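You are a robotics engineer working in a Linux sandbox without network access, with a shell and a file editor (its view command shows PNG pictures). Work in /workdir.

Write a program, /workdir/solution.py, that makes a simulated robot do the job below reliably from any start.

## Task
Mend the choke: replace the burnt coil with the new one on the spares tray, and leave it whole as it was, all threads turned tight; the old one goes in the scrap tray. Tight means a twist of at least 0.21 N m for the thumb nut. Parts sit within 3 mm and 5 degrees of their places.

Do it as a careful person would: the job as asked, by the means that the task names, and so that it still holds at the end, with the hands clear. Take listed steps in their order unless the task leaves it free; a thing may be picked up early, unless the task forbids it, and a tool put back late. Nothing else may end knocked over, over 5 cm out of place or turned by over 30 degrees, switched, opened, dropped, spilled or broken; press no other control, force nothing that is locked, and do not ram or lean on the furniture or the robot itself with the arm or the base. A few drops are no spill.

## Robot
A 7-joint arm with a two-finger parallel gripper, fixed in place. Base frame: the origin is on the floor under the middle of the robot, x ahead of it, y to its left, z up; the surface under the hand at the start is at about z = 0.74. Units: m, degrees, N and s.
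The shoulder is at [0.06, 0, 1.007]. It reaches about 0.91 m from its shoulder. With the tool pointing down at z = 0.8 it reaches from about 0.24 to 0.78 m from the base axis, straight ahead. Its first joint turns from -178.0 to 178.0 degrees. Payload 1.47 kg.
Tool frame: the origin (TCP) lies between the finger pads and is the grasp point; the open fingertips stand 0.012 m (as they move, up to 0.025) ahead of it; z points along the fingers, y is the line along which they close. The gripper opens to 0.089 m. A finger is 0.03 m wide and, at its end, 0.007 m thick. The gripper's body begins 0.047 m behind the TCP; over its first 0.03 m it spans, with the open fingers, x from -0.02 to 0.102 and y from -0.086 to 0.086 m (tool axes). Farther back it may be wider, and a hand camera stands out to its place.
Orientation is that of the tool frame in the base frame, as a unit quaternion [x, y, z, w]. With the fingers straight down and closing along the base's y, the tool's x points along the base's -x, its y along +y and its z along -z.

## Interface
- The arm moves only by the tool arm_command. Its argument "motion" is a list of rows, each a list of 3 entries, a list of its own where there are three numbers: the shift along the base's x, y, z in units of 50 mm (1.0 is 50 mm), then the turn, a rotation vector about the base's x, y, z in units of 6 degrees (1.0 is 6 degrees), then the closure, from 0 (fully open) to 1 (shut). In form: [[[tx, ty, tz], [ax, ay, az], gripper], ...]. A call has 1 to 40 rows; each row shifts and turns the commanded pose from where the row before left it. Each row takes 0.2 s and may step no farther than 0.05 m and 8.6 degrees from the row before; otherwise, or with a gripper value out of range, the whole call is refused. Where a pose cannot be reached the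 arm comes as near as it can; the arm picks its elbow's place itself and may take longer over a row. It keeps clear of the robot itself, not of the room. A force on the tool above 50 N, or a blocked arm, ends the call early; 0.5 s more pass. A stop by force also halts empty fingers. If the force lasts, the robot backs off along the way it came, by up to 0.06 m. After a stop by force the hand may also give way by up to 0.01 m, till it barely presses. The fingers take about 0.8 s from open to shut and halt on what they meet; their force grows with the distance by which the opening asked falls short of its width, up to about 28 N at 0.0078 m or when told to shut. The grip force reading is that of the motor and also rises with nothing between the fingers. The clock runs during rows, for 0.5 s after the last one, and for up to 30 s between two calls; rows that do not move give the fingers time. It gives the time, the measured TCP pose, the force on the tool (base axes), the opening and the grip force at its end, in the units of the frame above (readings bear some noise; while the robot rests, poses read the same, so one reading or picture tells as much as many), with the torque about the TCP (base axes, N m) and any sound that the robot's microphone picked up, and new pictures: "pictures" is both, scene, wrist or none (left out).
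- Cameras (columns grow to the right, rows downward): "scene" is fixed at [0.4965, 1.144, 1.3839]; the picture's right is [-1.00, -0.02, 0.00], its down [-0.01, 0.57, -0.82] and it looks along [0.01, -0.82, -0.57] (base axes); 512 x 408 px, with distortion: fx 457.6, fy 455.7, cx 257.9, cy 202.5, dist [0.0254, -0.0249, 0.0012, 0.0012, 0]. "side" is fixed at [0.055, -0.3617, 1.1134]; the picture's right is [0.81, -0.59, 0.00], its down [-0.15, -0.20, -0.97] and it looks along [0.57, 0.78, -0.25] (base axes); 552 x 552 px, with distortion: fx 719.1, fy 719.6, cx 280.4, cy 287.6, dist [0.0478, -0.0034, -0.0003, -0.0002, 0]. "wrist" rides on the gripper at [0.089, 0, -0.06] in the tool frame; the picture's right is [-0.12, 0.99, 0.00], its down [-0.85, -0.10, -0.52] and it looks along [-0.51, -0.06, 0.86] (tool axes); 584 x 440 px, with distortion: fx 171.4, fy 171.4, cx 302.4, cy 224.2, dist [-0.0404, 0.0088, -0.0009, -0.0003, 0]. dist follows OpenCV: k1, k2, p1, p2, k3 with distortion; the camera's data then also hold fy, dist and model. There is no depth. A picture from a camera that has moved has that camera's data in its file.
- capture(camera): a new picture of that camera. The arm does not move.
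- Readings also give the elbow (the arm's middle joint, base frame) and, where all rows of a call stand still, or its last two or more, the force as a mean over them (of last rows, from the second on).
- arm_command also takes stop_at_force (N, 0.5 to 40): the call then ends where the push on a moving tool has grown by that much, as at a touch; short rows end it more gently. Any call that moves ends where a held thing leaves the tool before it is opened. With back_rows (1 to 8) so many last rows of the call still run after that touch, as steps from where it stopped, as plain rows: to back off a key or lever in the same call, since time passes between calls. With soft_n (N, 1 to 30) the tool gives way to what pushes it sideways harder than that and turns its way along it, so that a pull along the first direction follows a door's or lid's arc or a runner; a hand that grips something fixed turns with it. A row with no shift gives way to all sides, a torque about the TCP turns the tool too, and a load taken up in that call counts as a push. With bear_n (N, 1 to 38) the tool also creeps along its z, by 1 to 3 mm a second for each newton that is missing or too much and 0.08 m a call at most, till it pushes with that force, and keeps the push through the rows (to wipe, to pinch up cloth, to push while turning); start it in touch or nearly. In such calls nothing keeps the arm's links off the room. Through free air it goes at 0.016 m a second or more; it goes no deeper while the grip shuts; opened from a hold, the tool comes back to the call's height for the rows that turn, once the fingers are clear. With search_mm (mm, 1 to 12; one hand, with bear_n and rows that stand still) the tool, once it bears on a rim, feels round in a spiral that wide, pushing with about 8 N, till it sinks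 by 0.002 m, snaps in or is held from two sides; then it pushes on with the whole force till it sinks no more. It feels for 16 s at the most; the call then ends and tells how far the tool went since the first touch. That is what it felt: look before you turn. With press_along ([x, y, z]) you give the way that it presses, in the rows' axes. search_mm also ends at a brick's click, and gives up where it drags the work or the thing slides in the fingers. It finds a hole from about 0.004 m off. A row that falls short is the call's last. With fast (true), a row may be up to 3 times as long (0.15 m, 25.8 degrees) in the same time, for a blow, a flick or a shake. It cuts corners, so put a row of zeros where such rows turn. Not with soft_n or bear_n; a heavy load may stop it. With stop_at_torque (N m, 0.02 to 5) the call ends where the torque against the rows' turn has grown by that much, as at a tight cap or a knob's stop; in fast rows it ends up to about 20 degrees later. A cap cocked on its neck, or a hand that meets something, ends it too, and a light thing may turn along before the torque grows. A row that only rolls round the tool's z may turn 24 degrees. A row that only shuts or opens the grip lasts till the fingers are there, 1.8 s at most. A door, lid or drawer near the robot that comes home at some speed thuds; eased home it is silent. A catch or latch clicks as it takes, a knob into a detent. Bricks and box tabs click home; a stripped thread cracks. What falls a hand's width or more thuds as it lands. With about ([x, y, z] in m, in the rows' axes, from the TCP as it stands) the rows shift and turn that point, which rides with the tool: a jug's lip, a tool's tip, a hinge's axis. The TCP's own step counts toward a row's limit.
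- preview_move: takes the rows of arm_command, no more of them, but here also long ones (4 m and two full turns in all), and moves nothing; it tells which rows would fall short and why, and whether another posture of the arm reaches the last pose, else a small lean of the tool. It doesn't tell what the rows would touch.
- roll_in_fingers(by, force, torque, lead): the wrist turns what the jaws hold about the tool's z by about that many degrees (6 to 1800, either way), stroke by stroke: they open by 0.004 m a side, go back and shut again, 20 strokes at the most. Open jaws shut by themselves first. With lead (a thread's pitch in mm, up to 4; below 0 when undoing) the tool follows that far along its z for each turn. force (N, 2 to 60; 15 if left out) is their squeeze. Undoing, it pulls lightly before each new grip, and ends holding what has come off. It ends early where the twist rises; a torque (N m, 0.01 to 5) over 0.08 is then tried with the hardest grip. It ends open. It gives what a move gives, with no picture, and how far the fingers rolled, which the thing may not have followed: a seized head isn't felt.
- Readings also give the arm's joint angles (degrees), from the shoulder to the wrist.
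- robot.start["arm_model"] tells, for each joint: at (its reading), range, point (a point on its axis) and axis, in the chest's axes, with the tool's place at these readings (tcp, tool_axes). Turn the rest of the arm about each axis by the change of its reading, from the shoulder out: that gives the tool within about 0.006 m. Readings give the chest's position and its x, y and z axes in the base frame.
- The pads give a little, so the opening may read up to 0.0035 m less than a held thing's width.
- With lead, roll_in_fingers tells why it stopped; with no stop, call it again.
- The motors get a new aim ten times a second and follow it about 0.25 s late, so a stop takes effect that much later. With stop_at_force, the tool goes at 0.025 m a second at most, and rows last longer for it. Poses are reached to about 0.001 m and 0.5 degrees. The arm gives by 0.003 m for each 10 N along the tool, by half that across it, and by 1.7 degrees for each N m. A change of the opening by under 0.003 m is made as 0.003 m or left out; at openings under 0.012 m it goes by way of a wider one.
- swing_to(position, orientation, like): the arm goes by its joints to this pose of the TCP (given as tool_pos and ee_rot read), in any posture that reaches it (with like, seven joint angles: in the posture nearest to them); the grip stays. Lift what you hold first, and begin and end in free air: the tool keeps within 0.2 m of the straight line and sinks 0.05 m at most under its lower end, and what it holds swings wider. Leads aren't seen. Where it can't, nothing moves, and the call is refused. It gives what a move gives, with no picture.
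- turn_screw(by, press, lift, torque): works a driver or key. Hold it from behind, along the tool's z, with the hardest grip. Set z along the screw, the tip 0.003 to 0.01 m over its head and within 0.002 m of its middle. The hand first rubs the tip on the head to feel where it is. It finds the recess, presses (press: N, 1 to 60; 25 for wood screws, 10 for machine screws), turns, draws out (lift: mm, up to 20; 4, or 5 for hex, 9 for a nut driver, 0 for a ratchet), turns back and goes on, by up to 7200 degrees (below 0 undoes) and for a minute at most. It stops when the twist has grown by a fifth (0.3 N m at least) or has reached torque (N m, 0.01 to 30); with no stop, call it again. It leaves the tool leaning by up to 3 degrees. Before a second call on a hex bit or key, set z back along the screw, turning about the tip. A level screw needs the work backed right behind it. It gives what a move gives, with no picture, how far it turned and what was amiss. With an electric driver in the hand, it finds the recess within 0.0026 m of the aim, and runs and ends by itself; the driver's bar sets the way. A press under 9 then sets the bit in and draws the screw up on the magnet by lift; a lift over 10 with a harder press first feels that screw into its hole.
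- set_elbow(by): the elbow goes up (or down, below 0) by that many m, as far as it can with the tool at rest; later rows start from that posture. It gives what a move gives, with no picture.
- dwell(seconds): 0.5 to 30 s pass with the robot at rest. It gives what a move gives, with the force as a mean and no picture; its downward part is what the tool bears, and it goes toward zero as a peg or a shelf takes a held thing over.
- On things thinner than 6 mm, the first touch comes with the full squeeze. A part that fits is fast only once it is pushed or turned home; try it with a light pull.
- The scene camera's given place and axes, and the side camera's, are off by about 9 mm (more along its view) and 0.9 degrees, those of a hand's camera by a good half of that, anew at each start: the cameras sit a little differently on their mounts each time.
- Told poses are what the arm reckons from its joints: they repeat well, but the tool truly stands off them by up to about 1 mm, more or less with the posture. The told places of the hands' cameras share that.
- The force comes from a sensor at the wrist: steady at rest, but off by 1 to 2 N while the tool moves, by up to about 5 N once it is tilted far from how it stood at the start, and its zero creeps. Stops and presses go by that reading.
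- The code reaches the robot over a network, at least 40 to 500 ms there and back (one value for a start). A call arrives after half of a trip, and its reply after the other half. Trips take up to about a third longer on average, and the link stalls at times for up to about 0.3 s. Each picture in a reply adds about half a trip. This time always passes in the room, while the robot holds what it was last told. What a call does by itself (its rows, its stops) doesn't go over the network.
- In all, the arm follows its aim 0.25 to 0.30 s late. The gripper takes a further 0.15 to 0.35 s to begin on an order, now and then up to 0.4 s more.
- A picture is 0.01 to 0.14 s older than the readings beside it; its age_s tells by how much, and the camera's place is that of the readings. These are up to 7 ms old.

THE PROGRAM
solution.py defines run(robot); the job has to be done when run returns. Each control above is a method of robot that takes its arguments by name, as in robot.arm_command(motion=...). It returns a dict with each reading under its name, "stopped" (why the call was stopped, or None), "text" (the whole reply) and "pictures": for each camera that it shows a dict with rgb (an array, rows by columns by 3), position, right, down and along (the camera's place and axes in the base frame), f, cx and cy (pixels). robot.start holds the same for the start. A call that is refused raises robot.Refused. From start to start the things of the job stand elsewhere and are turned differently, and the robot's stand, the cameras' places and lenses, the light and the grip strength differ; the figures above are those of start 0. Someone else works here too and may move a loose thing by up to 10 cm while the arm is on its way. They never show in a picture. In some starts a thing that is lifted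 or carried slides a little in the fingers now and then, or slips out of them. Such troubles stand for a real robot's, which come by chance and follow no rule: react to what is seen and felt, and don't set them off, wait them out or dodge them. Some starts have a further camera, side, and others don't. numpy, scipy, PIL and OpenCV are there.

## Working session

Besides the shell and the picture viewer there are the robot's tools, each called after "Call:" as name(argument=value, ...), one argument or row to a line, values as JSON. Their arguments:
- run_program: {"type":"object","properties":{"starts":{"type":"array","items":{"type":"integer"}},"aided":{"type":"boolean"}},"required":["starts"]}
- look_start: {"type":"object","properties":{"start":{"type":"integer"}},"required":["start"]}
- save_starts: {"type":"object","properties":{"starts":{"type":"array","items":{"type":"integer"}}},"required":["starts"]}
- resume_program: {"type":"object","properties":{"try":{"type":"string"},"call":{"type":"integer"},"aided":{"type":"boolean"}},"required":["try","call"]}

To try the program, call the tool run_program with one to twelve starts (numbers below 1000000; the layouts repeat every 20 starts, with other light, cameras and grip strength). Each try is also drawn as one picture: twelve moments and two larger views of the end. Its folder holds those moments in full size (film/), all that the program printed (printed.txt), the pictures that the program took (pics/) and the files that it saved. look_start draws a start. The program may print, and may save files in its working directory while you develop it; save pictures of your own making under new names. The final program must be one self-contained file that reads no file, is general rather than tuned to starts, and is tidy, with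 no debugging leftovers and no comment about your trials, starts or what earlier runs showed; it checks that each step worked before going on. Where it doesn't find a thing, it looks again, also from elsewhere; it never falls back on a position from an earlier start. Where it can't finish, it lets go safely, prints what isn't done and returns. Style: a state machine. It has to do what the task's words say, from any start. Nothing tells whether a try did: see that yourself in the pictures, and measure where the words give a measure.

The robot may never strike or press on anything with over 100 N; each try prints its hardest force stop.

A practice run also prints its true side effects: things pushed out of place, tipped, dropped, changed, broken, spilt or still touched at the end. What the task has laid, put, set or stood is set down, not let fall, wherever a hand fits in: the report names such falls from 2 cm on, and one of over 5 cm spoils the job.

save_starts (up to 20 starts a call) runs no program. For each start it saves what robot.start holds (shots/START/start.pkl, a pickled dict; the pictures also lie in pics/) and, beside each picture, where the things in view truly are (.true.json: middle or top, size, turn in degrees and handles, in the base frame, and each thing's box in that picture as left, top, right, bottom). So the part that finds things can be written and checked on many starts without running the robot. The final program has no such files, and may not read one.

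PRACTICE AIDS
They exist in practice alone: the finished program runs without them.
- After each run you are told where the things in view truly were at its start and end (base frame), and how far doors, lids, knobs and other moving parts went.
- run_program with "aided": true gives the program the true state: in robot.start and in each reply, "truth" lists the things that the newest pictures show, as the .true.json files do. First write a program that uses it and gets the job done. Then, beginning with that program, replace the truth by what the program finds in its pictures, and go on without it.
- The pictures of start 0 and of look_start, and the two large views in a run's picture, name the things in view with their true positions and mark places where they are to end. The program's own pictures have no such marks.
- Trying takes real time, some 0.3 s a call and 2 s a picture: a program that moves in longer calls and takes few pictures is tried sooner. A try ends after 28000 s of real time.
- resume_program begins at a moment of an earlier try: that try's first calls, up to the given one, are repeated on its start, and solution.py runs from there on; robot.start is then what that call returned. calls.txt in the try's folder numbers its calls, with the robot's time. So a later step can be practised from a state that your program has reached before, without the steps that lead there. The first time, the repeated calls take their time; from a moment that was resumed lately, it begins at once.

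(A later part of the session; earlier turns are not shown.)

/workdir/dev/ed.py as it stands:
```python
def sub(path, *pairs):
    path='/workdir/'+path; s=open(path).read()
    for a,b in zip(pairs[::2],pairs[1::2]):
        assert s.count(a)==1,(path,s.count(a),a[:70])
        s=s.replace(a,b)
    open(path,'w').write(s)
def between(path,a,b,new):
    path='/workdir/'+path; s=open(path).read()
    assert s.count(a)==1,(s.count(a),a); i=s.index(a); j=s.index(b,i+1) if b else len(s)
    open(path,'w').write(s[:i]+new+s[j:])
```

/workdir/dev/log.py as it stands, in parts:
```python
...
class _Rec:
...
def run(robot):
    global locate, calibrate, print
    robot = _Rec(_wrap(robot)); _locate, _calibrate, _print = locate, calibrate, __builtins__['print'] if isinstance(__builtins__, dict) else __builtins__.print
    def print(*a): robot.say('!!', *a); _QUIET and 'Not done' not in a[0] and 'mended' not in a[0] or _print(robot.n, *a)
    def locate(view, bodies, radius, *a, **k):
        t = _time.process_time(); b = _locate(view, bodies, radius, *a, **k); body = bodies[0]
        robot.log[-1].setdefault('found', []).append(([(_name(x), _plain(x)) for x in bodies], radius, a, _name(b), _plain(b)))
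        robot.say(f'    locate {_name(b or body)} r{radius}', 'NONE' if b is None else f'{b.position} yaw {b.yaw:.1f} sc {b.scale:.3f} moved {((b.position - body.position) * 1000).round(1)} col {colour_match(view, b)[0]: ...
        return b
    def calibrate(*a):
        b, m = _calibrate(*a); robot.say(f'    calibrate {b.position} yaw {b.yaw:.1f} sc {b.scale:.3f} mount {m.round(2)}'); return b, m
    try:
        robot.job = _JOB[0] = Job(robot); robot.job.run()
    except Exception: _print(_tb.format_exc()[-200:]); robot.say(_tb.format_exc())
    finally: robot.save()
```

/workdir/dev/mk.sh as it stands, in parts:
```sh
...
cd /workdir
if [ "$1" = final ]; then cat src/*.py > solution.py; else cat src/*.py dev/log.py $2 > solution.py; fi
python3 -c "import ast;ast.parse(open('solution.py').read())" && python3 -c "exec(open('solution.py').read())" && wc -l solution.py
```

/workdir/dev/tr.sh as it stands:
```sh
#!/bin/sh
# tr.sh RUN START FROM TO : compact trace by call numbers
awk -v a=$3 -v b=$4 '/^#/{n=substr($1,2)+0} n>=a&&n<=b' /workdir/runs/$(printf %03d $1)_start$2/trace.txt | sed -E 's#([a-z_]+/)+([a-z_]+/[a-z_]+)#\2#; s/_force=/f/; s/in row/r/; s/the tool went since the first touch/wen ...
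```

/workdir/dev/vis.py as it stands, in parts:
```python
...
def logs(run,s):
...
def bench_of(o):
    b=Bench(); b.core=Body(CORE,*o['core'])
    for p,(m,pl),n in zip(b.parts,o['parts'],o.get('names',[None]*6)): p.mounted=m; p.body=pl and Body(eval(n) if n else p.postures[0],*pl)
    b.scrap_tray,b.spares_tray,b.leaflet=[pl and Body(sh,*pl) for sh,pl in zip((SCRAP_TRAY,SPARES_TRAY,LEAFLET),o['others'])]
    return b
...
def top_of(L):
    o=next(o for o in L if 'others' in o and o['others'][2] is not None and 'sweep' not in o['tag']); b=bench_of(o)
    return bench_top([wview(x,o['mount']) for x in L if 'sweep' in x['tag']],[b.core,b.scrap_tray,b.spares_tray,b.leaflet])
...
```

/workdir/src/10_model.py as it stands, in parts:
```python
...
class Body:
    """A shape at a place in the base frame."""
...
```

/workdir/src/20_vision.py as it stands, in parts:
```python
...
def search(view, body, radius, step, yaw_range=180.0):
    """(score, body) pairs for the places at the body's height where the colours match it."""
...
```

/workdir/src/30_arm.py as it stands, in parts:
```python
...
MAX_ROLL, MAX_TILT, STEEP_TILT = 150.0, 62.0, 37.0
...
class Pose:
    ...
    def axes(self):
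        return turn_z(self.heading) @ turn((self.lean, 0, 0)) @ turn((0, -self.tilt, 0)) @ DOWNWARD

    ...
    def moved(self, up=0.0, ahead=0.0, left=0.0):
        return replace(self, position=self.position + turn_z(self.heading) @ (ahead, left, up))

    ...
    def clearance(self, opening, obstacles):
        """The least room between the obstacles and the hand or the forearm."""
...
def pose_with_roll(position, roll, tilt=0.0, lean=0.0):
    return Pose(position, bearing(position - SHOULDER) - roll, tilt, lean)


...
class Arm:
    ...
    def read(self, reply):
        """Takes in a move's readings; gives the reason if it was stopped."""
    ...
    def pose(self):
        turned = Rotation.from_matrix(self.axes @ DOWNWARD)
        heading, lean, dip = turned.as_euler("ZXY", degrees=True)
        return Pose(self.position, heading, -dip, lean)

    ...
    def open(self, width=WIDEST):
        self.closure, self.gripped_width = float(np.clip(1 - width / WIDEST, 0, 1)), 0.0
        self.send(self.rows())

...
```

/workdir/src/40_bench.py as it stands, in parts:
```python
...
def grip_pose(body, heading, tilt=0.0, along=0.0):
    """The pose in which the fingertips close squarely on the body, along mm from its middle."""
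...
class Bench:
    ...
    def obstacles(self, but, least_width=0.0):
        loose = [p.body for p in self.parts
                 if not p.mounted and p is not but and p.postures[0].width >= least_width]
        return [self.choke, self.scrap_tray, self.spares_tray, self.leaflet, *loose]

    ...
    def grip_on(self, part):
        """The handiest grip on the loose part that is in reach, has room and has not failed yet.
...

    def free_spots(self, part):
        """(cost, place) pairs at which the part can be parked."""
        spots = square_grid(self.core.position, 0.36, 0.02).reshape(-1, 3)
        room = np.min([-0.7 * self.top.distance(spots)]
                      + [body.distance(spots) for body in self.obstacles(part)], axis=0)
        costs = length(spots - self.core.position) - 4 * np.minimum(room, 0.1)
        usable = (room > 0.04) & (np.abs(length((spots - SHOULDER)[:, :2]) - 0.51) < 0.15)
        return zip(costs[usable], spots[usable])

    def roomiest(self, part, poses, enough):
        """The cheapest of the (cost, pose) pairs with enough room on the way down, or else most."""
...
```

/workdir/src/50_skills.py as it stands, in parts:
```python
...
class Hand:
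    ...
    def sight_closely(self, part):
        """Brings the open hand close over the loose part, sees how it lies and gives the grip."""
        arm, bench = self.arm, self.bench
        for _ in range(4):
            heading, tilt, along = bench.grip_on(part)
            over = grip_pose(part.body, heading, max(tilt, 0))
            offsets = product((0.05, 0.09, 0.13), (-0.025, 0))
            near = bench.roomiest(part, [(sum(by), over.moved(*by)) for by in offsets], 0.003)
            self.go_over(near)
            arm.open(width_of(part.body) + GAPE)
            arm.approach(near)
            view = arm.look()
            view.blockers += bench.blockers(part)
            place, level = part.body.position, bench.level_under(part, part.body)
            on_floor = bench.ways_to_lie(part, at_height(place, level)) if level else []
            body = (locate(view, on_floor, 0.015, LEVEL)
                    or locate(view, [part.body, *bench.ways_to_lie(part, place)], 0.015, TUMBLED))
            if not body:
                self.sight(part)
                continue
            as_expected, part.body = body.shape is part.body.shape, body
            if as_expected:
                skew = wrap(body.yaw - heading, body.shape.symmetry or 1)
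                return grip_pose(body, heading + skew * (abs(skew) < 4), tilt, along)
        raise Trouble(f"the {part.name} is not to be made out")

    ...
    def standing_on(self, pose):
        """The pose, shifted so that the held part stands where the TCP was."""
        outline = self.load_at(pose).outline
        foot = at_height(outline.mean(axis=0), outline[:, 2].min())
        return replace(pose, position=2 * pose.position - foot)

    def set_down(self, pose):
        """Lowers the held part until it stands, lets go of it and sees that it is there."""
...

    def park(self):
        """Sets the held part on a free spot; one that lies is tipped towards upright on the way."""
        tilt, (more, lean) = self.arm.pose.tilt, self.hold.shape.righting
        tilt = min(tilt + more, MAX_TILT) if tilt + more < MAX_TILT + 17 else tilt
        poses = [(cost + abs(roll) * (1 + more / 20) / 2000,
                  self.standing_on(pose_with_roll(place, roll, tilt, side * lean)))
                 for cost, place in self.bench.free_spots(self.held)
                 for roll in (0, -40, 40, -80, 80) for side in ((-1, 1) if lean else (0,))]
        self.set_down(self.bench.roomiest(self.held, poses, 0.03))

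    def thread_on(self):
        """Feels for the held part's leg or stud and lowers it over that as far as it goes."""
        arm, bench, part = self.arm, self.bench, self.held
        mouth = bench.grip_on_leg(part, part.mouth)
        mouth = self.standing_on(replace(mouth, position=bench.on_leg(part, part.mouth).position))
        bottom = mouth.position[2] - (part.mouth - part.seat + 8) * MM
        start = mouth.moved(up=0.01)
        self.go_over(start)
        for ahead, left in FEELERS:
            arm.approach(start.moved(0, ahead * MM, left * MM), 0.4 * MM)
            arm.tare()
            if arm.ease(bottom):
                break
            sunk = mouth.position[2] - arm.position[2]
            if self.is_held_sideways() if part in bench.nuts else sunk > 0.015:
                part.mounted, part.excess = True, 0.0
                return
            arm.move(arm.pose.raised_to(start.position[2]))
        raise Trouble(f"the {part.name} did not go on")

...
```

Call:
run_program(
  starts=[52,53,54,55,56,57,58,59,60,61,63,67],
  aided=true,
)

```text
start 52: the program ran to its end; ended at 280 s after 122 calls; force stops 0; side effects: none; picture: runs/027_start52/film.png
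truly, at the start (base frame, m): choke core middle [0.319, 0.534, 0.8], turned -8.0 degrees; coil middle [0.285, 0.539, 0.798], turned -8.0 degrees; coil middle [0.118, 0.658, 0.773], turned 17.0 degrees; yoke bar middle [0.319, 0.534, 0.834], turned -8.0 degrees; thumb nut middle [0.285, 0.539, 0.85], turned -8.0 degrees; thumb nut middle [0.353, 0.529, 0.85], turned -8.0 degrees; burnt coil middle [0.353, 0.529, 0.798], turned -8.0 degrees; scrap tray top [0.393, 0.382, 0.749], turned 88.0 degrees; spares tray middle [0.101, 0.657, 0.751], turned -59.0 degrees; scrap tray middle [0.393, 0.382, 0.758], turned 88.0 degrees
truly, at the end (base frame, m): choke core middle [0.319, 0.534, 0.8], turned -8.0 degrees; coil middle [0.285, 0.539, 0.798], turned -8.0 degrees; coil middle [0.118, 0.658, 0.773], turned 17.0 degrees; yoke bar middle [0.319, 0.534, 0.834], turned -8.0 degrees; thumb nut middle [-0.189, 0.104, 0.053], turned -167.0 degrees; thumb nut middle [0.353, 0.529, 0.85], turned -8.0 degrees; burnt coil middle [0.353, 0.529, 0.798], turned -8.0 degrees; scrap tray top [0.393, 0.382, 0.749], turned 88.0 degrees; spares tray middle [0.101, 0.657, 0.751], turned -59.0 degrees; scrap tray middle [0.393, 0.382, 0.758], turned 88.0 degrees; leaflet middle [0.564, 0.667, 0.878], turned -39.0 degrees
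ess_time(); b = _locate(view, bodies, radius, *a, **k); body = bodies[0]
                                                                                 ~~~~~~^^^
IndexError: list index out of range

start 53: the program ran to its end; ended at 695 s after 373 calls; force stops 0; side effects: none; picture: runs/027_start53/film.png
truly, at the start (base frame, m): choke core middle [0.536, 0.383, 0.801], turned -75.0 degrees; coil middle [0.527, 0.416, 0.799], turned -75.0 degrees; coil middle [0.442, 0.748, 0.774], turned 128.0 degrees; yoke bar middle [0.536, 0.383, 0.835], turned -75.0 degrees; thumb nut middle [0.527, 0.416, 0.851], turned -75.0 degrees; thumb nut middle [0.545, 0.351, 0.851], turned -75.0 degrees; burnt coil middle [0.545, 0.35, 0.799], turned -75.0 degrees; scrap tray top [0.623, 0.12, 0.752], turned -85.0 degrees
truly, at the end (base frame, m): 
ess_time(); b = _locate(view, bodies, radius, *a, **k); body = bodies[0]
                                                                                 ~~~~~~^^^
IndexError: list index out of range

start 54: the program ran to its end; ended at 690 s after 305 calls; force stops 0; side effects: none; picture: runs/027_start54/film.png
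truly, at the start (base frame, m): choke core middle [0.521, 0.433, 0.804], turned -154.0 degrees; coil middle [0.514, 0.647, 0.776], turned -178.0 degrees; coil middle [0.49, 0.418, 0.802], turned -154.0 degrees; yoke bar middle [0.521, 0.433, 0.839], turned -154.0 degrees; thumb nut middle [0.553, 0.449, 0.855], turned -154.0 degrees; thumb nut middle [0.49, 0.418, 0.855], turned -154.0 degrees; burnt coil middle [0.553, 0.449, 0.802], turned -154.0 degrees; scrap tray top [0.5, 0.129, 0.752], turned -109.0 degrees; scrap tray middle [0.5, 0.129, 0.762], turned -109.0 degrees
truly, at the end (base frame, m): choke core middle [0.521, 0.433, 0.804], turned -154.0 degrees; coil middle [0.517, 0.661, 0.776], turned 162.0 degrees; coil middle [0.49, 0.418, 0.802], turned -154.0 degrees; yoke bar middle [0.37, 0.697, 0.761], turned 79.0 degrees; thumb nut middle [0.402, 0.294, 0.756], turned -100.0 degrees; thumb nut middle [0.601, 0.312, 0.756], turned -150.0 degrees; burnt coil middle [0.505, 0.128, 0.777], turned 161.0 degrees; scrap tray top [0.501, 0.129, 0.752], turned -109.0 degrees; leaflet middle [0.809, 0.366, 0.891], turned -96.0 degrees; scrap tray middle [0.501, 0.129, 0.762], turned -109.0 degrees; spares tray middle [0.505, 0.64, 0.753], turned -82.0 degrees
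ess_time(); b = _locate(view, bodies, radius, *a, **k); body = bodies[0]
                                                                                 ~~~~~~^^^
IndexError: list index out of range

start 55: the program ran to its end; ended at 623 s after 320 calls; force stops 0; side effects: none; picture: runs/027_start55/film.png
truly, at the start (base frame, m): choke core middle [0.355, 0.432, 0.808], turned -114.0 degrees; coil middle [0.444, 0.768, 0.778], turned 51.0 degrees; coil middle [0.341, 0.398, 0.805], turned -114.0 degrees; yoke bar middle [0.355, 0.432, 0.844], turned -114.0 degrees; thumb nut middle [0.37, 0.465, 0.861], turned -114.0 degrees; thumb nut middle [0.341, 0.399, 0.861], turned -114.0 degrees; burnt coil middle [0.37, 0.465, 0.805], turned -114.0 degrees; scrap tray top [0.435, 0.16, 0.754], turned -98.0 degrees; scrap tray middle [0.435, 0.16, 0.764], turned -98.0 degrees; leaflet middle [0.719, 0.374, 0.886], turned -82.0 degrees
truly, at the end (base frame, m): choke core middle [0.355, 0.432, 0.808], turned -113.0 degrees; coil middle [0.444, 0.768, 0.778], turned 51.0 degrees; coil middle [0.341, 0.398, 0.805], turned -113.0 degrees; yoke bar middle [0.305, 0.486, 0.759], turned -125.0 degrees; thumb nut middle [0.435, 0.312, 0.757], turned -104.0 degrees; thumb nut middle [0.495, 0.393, 0.757], turned -96.0 degrees; burnt coil middle [0.43, 0.161, 0.779], turned -98.0 degrees; scrap tray top [0.435, 0.16, 0.754], turned -98.0 degrees; spares tray middle [0.415, 0.772, 0.755], turned -133.0 degrees; scrap tray middle [0.435, 0.16, 0.764], turned -98.0 degrees
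ess_time(); b = _locate(view, bodies, radius, *a, **k); body = bodies[0]
                                                                                 ~~~~~~^^^
IndexError: list index out of range

start 56: the program ran to its end; ended at 491 s after 252 calls; force stops 0; side effects: none; picture: runs/027_start56/film.png
truly, at the start (base frame, m): choke core middle [0.548, 0.413, 0.797], turned -151.0 degrees; coil middle [0.543, 0.649, 0.768], turned 22.0 degrees; coil middle [0.516, 0.396, 0.794], turned -151.0 degrees; yoke bar middle [0.548, 0.413, 0.833], turned -151.0 degrees; thumb nut middle [0.58, 0.431, 0.85], turned -151.0 degrees; thumb nut middle [0.517, 0.396, 0.85], turned -151.0 degrees; burnt coil middle [0.58, 0.431, 0.794], turned -151.0 degrees; scrap tray top [0.614, 0.042, 0.743], turned -98.0 degrees; scrap tray middle [0.614, 0.042, 0.754], turned -98.0 degrees
truly, at the end (base frame, m): choke core middle [0.548, 0.413, 0.797], turned -151.0 degrees; coil middle [0.543, 0.649, 0.768], turned 22.0 degrees; coil middle [0.517, 0.396, 0.794], turned -151.0 degrees; yoke bar middle [0.469, 0.513, 0.748], turned -128.0 degrees; thumb nut middle [0.488, 0.253, 0.747], turned -68.0 degrees; thumb nut middle [0.587, 0.272, 0.747], turned -79.0 degrees; burnt coil middle [0.606, 0.358, 0.765], turned 53.0 degrees; scrap tray top [0.614, 0.042, 0.743], turned -98.0 degrees; leaflet middle [0.782, 0.374, 0.876], turned -88.0 degrees; scrap tray middle [0.614, 0.042, 0.754], turned -98.0 degrees; spares tray middle [0.52, 0.654, 0.744], turned -88.0 degrees
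ess_time(); b = _locate(view, bodies, radius, *a, **k); body = bodies[0]
                                                                                 ~~~~~~^^^
IndexError: list index out of range

start 57: the program ran to its end; ended at 729 s after 346 calls; force stops 0; side effects: none; picture: runs/027_start57/film.png
truly, at the start (base frame, m): choke core middle [0.507, 0.315, 0.801], turned -55.0 degrees; coil middle [0.583, 0.651, 0.774], turned -165.0 degrees; coil middle [0.527, 0.287, 0.799], turned -55.0 degrees; yoke bar middle [0.507, 0.315, 0.836], turned -55.0 degrees; thumb nut middle [0.487, 0.343, 0.852], turned -55.0 degrees; thumb nut middle [0.526, 0.288, 0.852], turned -55.0 degrees; burnt coil middle [0.487, 0.343, 0.799], turned -55.0 degrees; scrap tray top [0.482, 0.082, 0.751], turned -89.0 degrees
truly, at the end (base frame, m): choke core middle [0.507, 0.316, 0.801], turned -55.0 degrees; coil middle [0.584, 0.651, 0.774], turned -165.0 degrees; coil middle [0.526, 0.288, 0.799], turned -55.0 degrees; yoke bar middle [0.407, 0.236, 0.756], turned 114.0 degrees; thumb nut middle [0.648, 0.195, 0.754], turned -43.0 degrees; thumb nut middle [0.527, 0.567, 0.76], turned 66.0 degrees; burnt coil middle [0.482, 0.082, 0.774], turned -179.0 degrees; scrap tray top [0.482, 0.082, 0.751], turned -89.0 degrees; scrap tray middle [0.482, 0.082, 0.762], turned -89.0 degrees; leaflet middle [0.819, 0.487, 0.88], turned -97.0 degrees
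ess_time(); b = _locate(view, bodies, radius, *a, **k); body = bodies[0]
                                                                                 ~~~~~~^^^
IndexError: list index out of range

start 58: the program ran to its end; ended at 763 s after 360 calls; force stops 0; side effects: none; picture: runs/027_start58/film.png
truly, at the start (base frame, m): choke core middle [0.479, 0.483, 0.794], turned -52.0 degrees; coil middle [0.489, 0.68, 0.765], turned 114.0 degrees; coil middle [0.501, 0.454, 0.792], turned -52.0 degrees; yoke bar middle [0.479, 0.483, 0.831], turned -52.0 degrees; thumb nut middle [0.457, 0.512, 0.848], turned -52.0 degrees; thumb nut middle [0.501, 0.454, 0.848], turned -52.0 degrees; burnt coil middle [0.457, 0.512, 0.792], turned -52.0 degrees; scrap tray top [0.406, 0.28, 0.741], turned 105.0 degrees; scrap tray middle [0.406, 0.28, 0.751], turned 105.0 degrees
truly, at the end (base frame, m): choke core middle [0.479, 0.483, 0.794], turned -52.0 degrees; coil middle [0.489, 0.68, 0.765], turned 114.0 degrees; coil middle [0.501, 0.454, 0.792], turned -52.0 degrees; yoke bar middle [0.359, 0.583, 0.746], turned -117.0 degrees; thumb nut middle [0.359, 0.443, 0.744], turned 141.0 degrees; thumb nut middle [0.582, 0.322, 0.744], turned 84.0 degrees; burnt coil middle [0.401, 0.279, 0.766], turned -140.0 degrees; scrap tray top [0.4, 0.278, 0.741], turned 101.0 degrees; scrap tray middle [0.4, 0.278, 0.751], turned 101.0 degrees; spares tray middle [0.496, 0.69, 0.741], turned -80.0 degrees; leaflet middle [0.791, 0.33, 0.875], turned -84.0 degrees
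ess_time(); b = _locate(view, bodies, radius, *a, **k); body = bodies[0]
                                                                                 ~~~~~~^^^
IndexError: list index out of range

start 59: the program ran to its end; ended at 1555 s after 726 calls; force stops 0; side effects: ck burnt was dropped, not set down; picture: runs/027_start59/film.png
truly, at the start (base frame, m): choke core middle [0.286, 0.513, 0.8], turned -43.0 degrees; coil middle [0.26, 0.537, 0.797], turned -43.0 degrees; coil middle [0.02, 0.688, 0.771], turned 6.0 degrees; yoke bar middle [0.286, 0.513, 0.835], turned -43.0 degrees; thumb nut middle [0.26, 0.537, 0.852], turned -43.0 degrees; thumb nut middle [0.312, 0.489, 0.852], turned -43.0 degrees; burnt coil middle [0.313, 0.489, 0.797], turned -43.0 degrees; scrap tray top [0.558, 0.194, 0.747], turned -40.0 degrees; scrap tray middle [0.558, 0.194, 0.756], turned -40.0 degrees
truly, at the end (base frame, m): choke core middle [0.286, 0.513, 0.8], turned -43.0 degrees; coil middle [0.26, 0.537, 0.797], turned -43.0 degrees; coil middle [0.206, 0.414, 0.767], turned -159.0 degrees; yoke bar middle [0.106, 0.533, 0.752], turned -95.0 degrees; thumb nut middle [0.307, 0.334, 0.75], turned 20.0 degrees; thumb nut middle [0.453, 0.565, 0.756], turned -18.0 degrees; burnt coil middle [0.253, 0.209, 0.768], turned 75.0 degrees; scrap tray top [0.558, 0.194, 0.747], turned -40.0 degrees; scrap tray middle [0.558, 0.194, 0.756], turned -40.0 degrees; leaflet middle [0.585, 0.563, 0.879], turned -53.0 degrees
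ess_time(); b = _locate(view, bodies, radius, *a, **k); body = bodies[0]
                                                                                 ~~~~~~^^^
IndexError: list index out of range

start 60: the program ran to its end; ended at 600 s after 292 calls; force stops 0; side effects: the hand isn't clear of ck core; picture: runs/027_start60/film.png
truly, at the start (base frame, m): choke core middle [0.608, 0.352, 0.799], turned -33.0 degrees; coil middle [0.577, 0.372, 0.797], turned -33.0 degrees; coil middle [0.493, 0.652, 0.77], turned 68.0 degrees; yoke bar middle [0.608, 0.352, 0.836], turned -33.0 degrees; thumb nut middle [0.577, 0.372, 0.854], turned -33.0 degrees; thumb nut middle [0.639, 0.332, 0.854], turned -33.0 degrees; burnt coil middle [0.639, 0.331, 0.797], turned -33.0 degrees; scrap tray top [0.566, 0.101, 0.744], turned -90.0 degrees; scrap tray middle [0.566, 0.101, 0.753], turned -90.0 degrees
truly, at the end (base frame, m): choke core middle [0.608, 0.352, 0.799], turned -33.0 degrees; coil middle [0.577, 0.372, 0.797], turned -33.0 degrees; coil middle [0.493, 0.652, 0.77], turned 68.0 degrees; yoke bar middle [0.641, 0.248, 0.755], turned -52.0 degrees; thumb nut middle [0.488, 0.271, 0.748], turned 74.0 degrees; thumb nut middle [0.488, 0.473, 0.748], turned 128.0 degrees; burnt coil middle [0.566, 0.102, 0.771], turned 89.0 degrees; scrap tray top [0.566, 0.101, 0.744], turned -90.0 degrees; scrap tray middle [0.566, 0.101, 0.753], turned -90.0 degrees; leaflet middle [0.91, 0.314, 0.873], turned -106.0 degrees; spares tray middle [0.513, 0.649, 0.746], turned -75.0 degrees
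ess_time(); b = _locate(view, bodies, radius, *a, **k); body = bodies[0]
                                                                                 ~~~~~~^^^
IndexError: list index out of range

start 61: the program ran to its end; ended at 589 s after 242 calls; force stops 0; side effects: the hand isn't clear of ck burnt; picture: runs/027_start61/film.png
truly, at the start (base frame, m): choke core middle [0.453, 0.541, 0.793], turned -156.0 degrees; coil middle [0.417, 0.762, 0.763], turned 136.0 degrees; coil middle [0.419, 0.526, 0.791], turned -156.0 degrees; yoke bar middle [0.454, 0.541, 0.83], turned -156.0 degrees; thumb nut middle [0.488, 0.557, 0.848], turned -156.0 degrees; thumb nut middle [0.419, 0.526, 0.848], turned -156.0 degrees; burnt coil middle [0.488, 0.557, 0.791], turned -156.0 degrees; scrap tray top [0.359, 0.345, 0.737], turned -165.0 degrees; scrap tray middle [0.359, 0.345, 0.747], turned -165.0 degrees
truly, at the end (base frame, m): choke core middle [0.453, 0.541, 0.793], turned -156.0 degrees; coil middle [0.417, 0.762, 0.763], turned 136.0 degrees; coil middle [0.419, 0.526, 0.79], turned -156.0 degrees; yoke bar middle [0.313, 0.602, 0.743], turned -113.0 degrees; thumb nut middle [0.513, 0.321, 0.741], turned -24.0 degrees; thumb nut middle [0.514, 0.421, 0.741], turned -19.0 degrees; burnt coil middle [0.409, 0.529, 0.845], turned -132.0 degrees; scrap tray top [0.359, 0.345, 0.737], turned -165.0 degrees; scrap tray middle [0.359, 0.345, 0.747], turned -165.0 degrees; spares tray middle [0.414, 0.778, 0.738], turned -90.0 degrees; leaflet middle [0.675, 0.299, 0.87], turned -98.0 degrees
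ess_time(); b = _locate(view, bodies, radius, *a, **k); body = bodies[0]
                                                                                 ~~~~~~^^^
IndexError: list index out of range

start 63: the program ran to its end; ended at 514 s after 228 calls; force stops 0; side effects: the hand isn't clear of ck burnt; picture: runs/027_start63/film.png
truly, at the start (base frame, m): choke core middle [0.657, -0.031, 0.796], turned -111.0 degrees; coil middle [0.67, 0.001, 0.794], turned -111.0 degrees; coil middle [0.872, 0.109, 0.769], turned -133.0 degrees; yoke bar middle [0.657, -0.031, 0.83], turned -111.0 degrees; thumb nut middle [0.67, 0.0, 0.846], turned -111.0 degrees; thumb nut middle [0.645, -0.063, 0.846], turned -111.0 degrees; burnt coil middle [0.645, -0.063, 0.794], turned -111.0 degrees; scrap tray top [0.35, -0.369, 0.746], turned -130.0 degrees
truly, at the end (base frame, m): choke core middle [0.657, -0.031, 0.796], turned -111.0 degrees; coil middle [0.67, 0.0, 0.794], turned -111.0 degrees; coil middle [0.872, 0.109, 0.769], turned -133.0 degrees; yoke bar middle [0.517, -0.051, 0.751], turned 133.0 degrees; thumb nut middle [0.517, -0.151, 0.749], turned 19.0 degrees; thumb nut middle [0.698, 0.108, 0.749], turned 86.0 degrees; burnt coil middle [0.7, -0.099, 0.77], turned -18.0 degrees; scrap tray top [0.35, -0.369, 0.746], turned -130.0 degrees; leaflet middle [0.706, -0.282, 0.875], turned -133.0 degrees; spares tray middle [0.876, 0.087, 0.747], turned -155.0 degrees; scrap tray middle [0.35, -0.369, 0.757], turned -130.0 degrees
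ess_time(); b = _locate(view, bodies, radius, *a, **k); body = bodies[0]
                                                                                 ~~~~~~^^^
IndexError: list index out of range

start 67: the program ran to its end; ended at 590 s after 314 calls; force stops 0; side effects: none; picture: runs/027_start67/film.png
truly, at the start (base frame, m): choke core middle [0.335, -0.414, 0.791], turned -126.0 degrees; coil middle [0.687, -0.376, 0.761], turned 126.0 degrees; coil middle [0.313, -0.445, 0.789], turned -126.0 degrees; yoke bar middle [0.335, -0.414, 0.829], turned -126.0 degrees; thumb nut middle [0.357, -0.384, 0.846], turned -126.0 degrees; thumb nut middle [0.313, -0.445, 0.846], turned -126.0 degrees; burnt coil middle [0.357, -0.384, 0.789], turned -126.0 degrees; scrap tray top [0.067, -0.435, 0.735], turned 170.0 degrees; leaflet middle [0.362, -0.626, 0.866], turned -169.0 degrees; spares tray middle [0.696, -0.358, 0.736], turned -124.0 degrees
truly, at the end (base frame, m): choke core middle [0.335, -0.414, 0.791], turned -126.0 degrees; coil middle [0.687, -0.376, 0.761], turned 126.0 degrees; coil middle [0.313, -0.445, 0.789], turned -126.0 degrees; yoke bar middle [0.275, -0.353, 0.741], turned -156.0 degrees; thumb nut middle [0.494, -0.414, 0.74], turned -89.0 degrees; thumb nut middle [0.475, -0.295, 0.74], turned -70.0 degrees; burnt coil middle [0.067, -0.435, 0.761], turned 170.0 degrees; scrap tray top [0.067, -0.435, 0.735], turned 170.0 degrees; scrap tray middle [0.067, -0.435, 0.744], turned 170.0 degrees; leaflet middle [0.362, -0.626, 0.866], turned -169.0 degrees
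ess_time(); b = _locate(view, bodies, radius, *a, **k); body = bodies[0]
                                                                                 ~~~~~~^^^
IndexError: list index out of range
```

```bash
cd /workdir && python3 - <<'E'
import sys; sys.path.insert(0,'dev')
from ed import *
sub('dev/log.py','''        t = _time.process_time(); b = _locate''','''        if not bodies: return None
        t = _time.process_time(); b = _locate''')
E
n=$(awk '/^#/{n=substr($1,2)} /slipped/{print n; exit}' runs/027_start52/trace.txt); dev/tr.sh 27 52 $((n-2)) $((n+5)) 170; echo; python3 - <<'E'
import re,glob
for f in sorted(glob.glob('/workdir/runs/02[0-7]_start*/trace.txt')):
    prev=None
    for l in open(f):
        m=re.match(r'#(\d+) t(\S+) (\S+) (\d+) .*p\[(.*?)\].* w(\S+) g\S+ ?(.*)',l)
        if not m: continue
        if 'left the tool' in m[7] and not m[3].endswith('_drop') and ('nuts' in m[3]):
            p=[float(x) for x in m[5].split(',')]; q=[float(x) for x in prev[5].split(',')]
            print(f.split('/')[-2].replace('_start',':'),m[1],m[3].split('/')[0][:3],m[3].split('/')[-1],'rows',m[4],re.search(r'row (\d+)',m[7])[1],'dxy %.0f'%(1000*((p[0]-q[0])**2+(p[1]-q[1])**2)**.5),'z',q[2],p[2])
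        prev=m
E
```

```text
#84 t184.5 unscrew/spin 14  p[.2855,.5379,.8804] h-142.5 t-.1,.3 j-140 F[-.2,.1,.3] M.0 w.0272 g28 
#85 t187.1 draw_off/ease 10 f4.0 p[.2851,.5379,.8917] h-142.8 t-.1,.3 j-140 F[-.1,-.2,-.2] M.0 w.0272 g28 
#86 t189.5 travel/follow 33  p[.2764,.5116,.8989] h177.9 t.1,-.0 j-104 F[-.5,-.1,.0] M.0 w.0 g20 r 8: the held thing left the tool heard=thud
!! REMOVE_NUTS: a part slipped out of the fingers
#87 t191.1 release/open 1  p[.2761,.5117,.899] h177.9 t.1,-.0 j-104 F[-.2,-.2,.2] M.0 w.0368 g0  heard=thud
#88 t192.4 release/move 4  p[.2772,.5113,.9396] h177.9 t.1,-.0 j-105 F[-.1,-.1,-.3] M.0 w.0368 g0 
#89 t199.6 travel/follow 33  p[.2832,.537,.9163] h-7.9 t-.0,-.2 j76 F[.0,.3,.2] M.0 w.0368 g0 
#90 t201.0 feel_top/open 1  p[.2831,.537,.9163] h-7.9 t-.0,-.2 j76 F[-.2,-.0,.2] M.0 w.0189 g0 
#91 t202.2 tare/rest 3  p[.2832,.537,.9163] h-7.9 t-.0,-.2 j76 F[-.2,-.0,.2] M.0 w.0189 g0 

021:10 135 rem ease rows 11 11 dxy 0 z 0.8777 0.891
021:11 165 rem move rows 26 5 dxy 1 z 0.9061 0.8848
021:2 164 rem glide rows 27 21 dxy 153 z 0.8922 0.9159
021:4 91 rem glide rows 27 4 dxy 20 z 0.8947 0.9118
022:18 78 rem follow rows 27 1 dxy 0 z 0.8903 0.891
023:42 165 rem move rows 6 4 dxy 1 z 0.8138 0.7985
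023:45 92 rem follow rows 27 24 dxy 133 z 0.8854 0.8047
023:49 301 fit follow rows 13 4 dxy 28 z 0.7686 0.8088
023:51 338 fit follow rows 11 5 dxy 38 z 0.7671 0.8146
027:52 86 rem follow rows 33 8 dxy 28 z 0.8917 0.8989
027:59 164 rem follow rows 27 14 dxy 77 z 0.8933 0.8674
```

```bash
cd /workdir && for d in runs/027_start*; do echo "${d##*start}: $(grep RESULT $d/trace.txt | cut -c11- | tr '\n' ' ')"; done | grep -v ': $'; n=$(grep RESULT runs/027_start59/trace.txt | head -1 | sed 's/.*#//; s/:.*//'); python3 dev/ev.py 27 59 $n $((n+90)) 10; python3 dev/ev.py 27 52 86 130 8
```

```text
53: burnt#224:0/45s yoke#272:0/50s nut#318:0/38s 
54: burnt#238:0/66s 
55: burnt#237:0/53s 
57: burnt#239:0/45s yoke#285:0/50s 
58: burnt#211:0/64s yoke#264:0/42s 
59: burnt#248:LOST/37s yoke#286:0/136s nut#364:0/110s nut#491:1/113s coil#594:0/106s yoke#667:0/59s 
60: burnt#233:1/61s 
67: burnt#255:1/46s 
[59] !!DROPPED burnt coil | #252 B1 r.3 253,208,731 y-7 .98/.95 | #254 B1 r.02 252,210,731 y-11 .99/.69 | !!no room for hand at burnt coil | #260 B1 r.02 250,206,731 y-13 .98/.76 | !!no room for hand at burnt coil | #266 B1 r.02 251,209,731 y-14 .99/.73 | !!no room for hand at burnt coil | !!RESULT burnt#248:LOST/37s | #272 Y0 r.02 106,533,741 y85 .93/.98
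[52] !! a part slipped out of fingers | #87 release 276,512,899 h178 t0 w37 | #98 N1 r.3 139,641,750 y-86 .71/.79 | #116 N1 r.02 140,642,750 y-73 .71/.87
```

```bash
cd /workdir/dev && cat > /tmp/a.py <<'E'
from vis import *
L=logs(27,59); o=next(o for o in L if o['n']==254); b=bench_of(o); b.top=top_of(L)
f=o['found'][-1]; body=b.burnt.body=Body(eval(f[3]),*f[4]); print(body.position,body.yaw,body.axes[:,2],b.height)
for h,t in ((13,-15),(-11,0),(169,15),(193,30),(169,40)):
    p=grip_pose(body,h,t); print(h,t,p.position,round(p.stretch,3),round(p.roll),p.reachable,[round(p.clearance(.072,[x]),3) for x in b.obstacles(b.burnt)])
try: print(b.grip_on(b.burnt))
except Trouble as e: print(e)
E
python3 -c "import sys;sys.path.insert(0,'.');exec(open('/tmp/a.py').read())"
```

```text
[0.2515 0.2096 0.7307] -11.20922418541466 [-0.0257 -0.1063  0.994 ] 0.7413137648064326
13 -15 [0.2542 0.2074 0.7716] 0.266 34 True [np.float64(0.162), np.float64(0.092), np.float64(0.375), np.float64(0.258), np.float64(0.116), np.float64(0.123), np.float64(0.241), np.float64(0.424)]
-11 0 [0.2509 0.207  0.7685] 0.206 58 False [np.float64(0.16), np.float64(0.11), np.float64(0.382), np.float64(0.304), np.float64(0.149), np.float64(0.121), np.float64(0.248), np.float64(0.43)]
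169 15 [0.2542 0.2059 0.7716] 0.247 -122 False [np.float64(0.16), np.float64(0.141), np.float64(0.392), np.float64(0.31), np.float64(0.142), np.float64(0.122), np.float64(0.258), np.float64(0.44)]
193 30 [0.2572 0.2078 0.7728] 0.328 -147 True [np.float64(0.154), np.float64(0.119), np.float64(0.379), np.float64(0.284), np.float64(0.14), np.float64(0.115), np.float64(0.245), np.float64(0.427)]
169 40 [0.2591 0.2046 0.7726] 0.331 -123 True [np.float64(0.159), np.float64(0.093), np.float64(0.403), np.float64(0.285), np.float64(0.129), np.float64(0.121), np.float64(0.268), np.float64(0.454)]
(np.float64(-3.2092241854146604), -15, 0)
```

```bash
cd /workdir/dev && python3 - <<'E'
from ed import *
sub('src/50_skills.py',
'''            over = grip_pose(part.body, heading, max(tilt, 0))
            offsets = product((0.05, 0.09, 0.13), (-0.025, 0))
            near = bench.roomiest(part, [(sum(by), over.moved(*by)) for by in offsets], 0.003)
''','''            near = bench.close_lookout(part, heading, tilt)
''')
sub('src/40_bench.py',
'''    def free_spots(self, part):
''','''    def close_lookout(self, part, heading, tilt):
        """A pose just over the grip, if possible one in which the fingers don't hide the part."""
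        poses = [(up + ahead - slant, grip_pose(part.body, heading, slant).moved(up, ahead))
                 for slant in (max(tilt, 0), tilt)
                 for up in (0.05, 0.09, 0.13) for ahead in (-0.025, 0)]
        return self.roomiest(part, poses, 0.003)

    def free_spots(self, part):
''')
between('src/50_skills.py','    def park(self):','    def thread_on','''    def park(self):
        """Sets the held part on a free spot; one that lies is tipped towards upright on the way."""
        tilt, (more, lean) = self.arm.pose.tilt, self.hold.shape.righting
        tilt = min(tilt + more, MAX_TILT) if tilt + more < MAX_TILT + 17 else tilt
        handiest = 0.0 if lean or abs(tilt) > 2 else np.clip(self.arm.roll, -135, 135)
        poses = [(cost + abs(roll - handiest) * (1 + more / 20) / 2000,
                  self.standing_on(pose_with_roll(place, roll, tilt, side * lean)))
                 for cost, place in self.bench.free_spots(self.held)
                 for roll in {handiest, 0, -40, 40, -80, 80} for side in ((-1, 1) if lean else (0,))]
        self.set_down(self.bench.roomiest(self.held, poses, 0.03))

''')
sub('src/50_skills.py',
'''                  self.standing_on(pose_with_roll(place, roll, tilt, side * lean)))
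''','''                  self.standing_on(pose_with_roll(place, roll, tilt, sideways)))
''',
'''for side in ((-1, 1) if lean else (0,))]''','''for sideways in {-lean, lean}]''')
E
cd ..; awk 'length>100 {print FILENAME":"FNR":"$0}' src/*.py; sed -i 's/_tb.format_exc()\[-200:\]/_tb.format_exc()[-80:]/' dev/log.py; dev/mk.sh dev dev/exercise.py
```

```text
1733 solution.py
```

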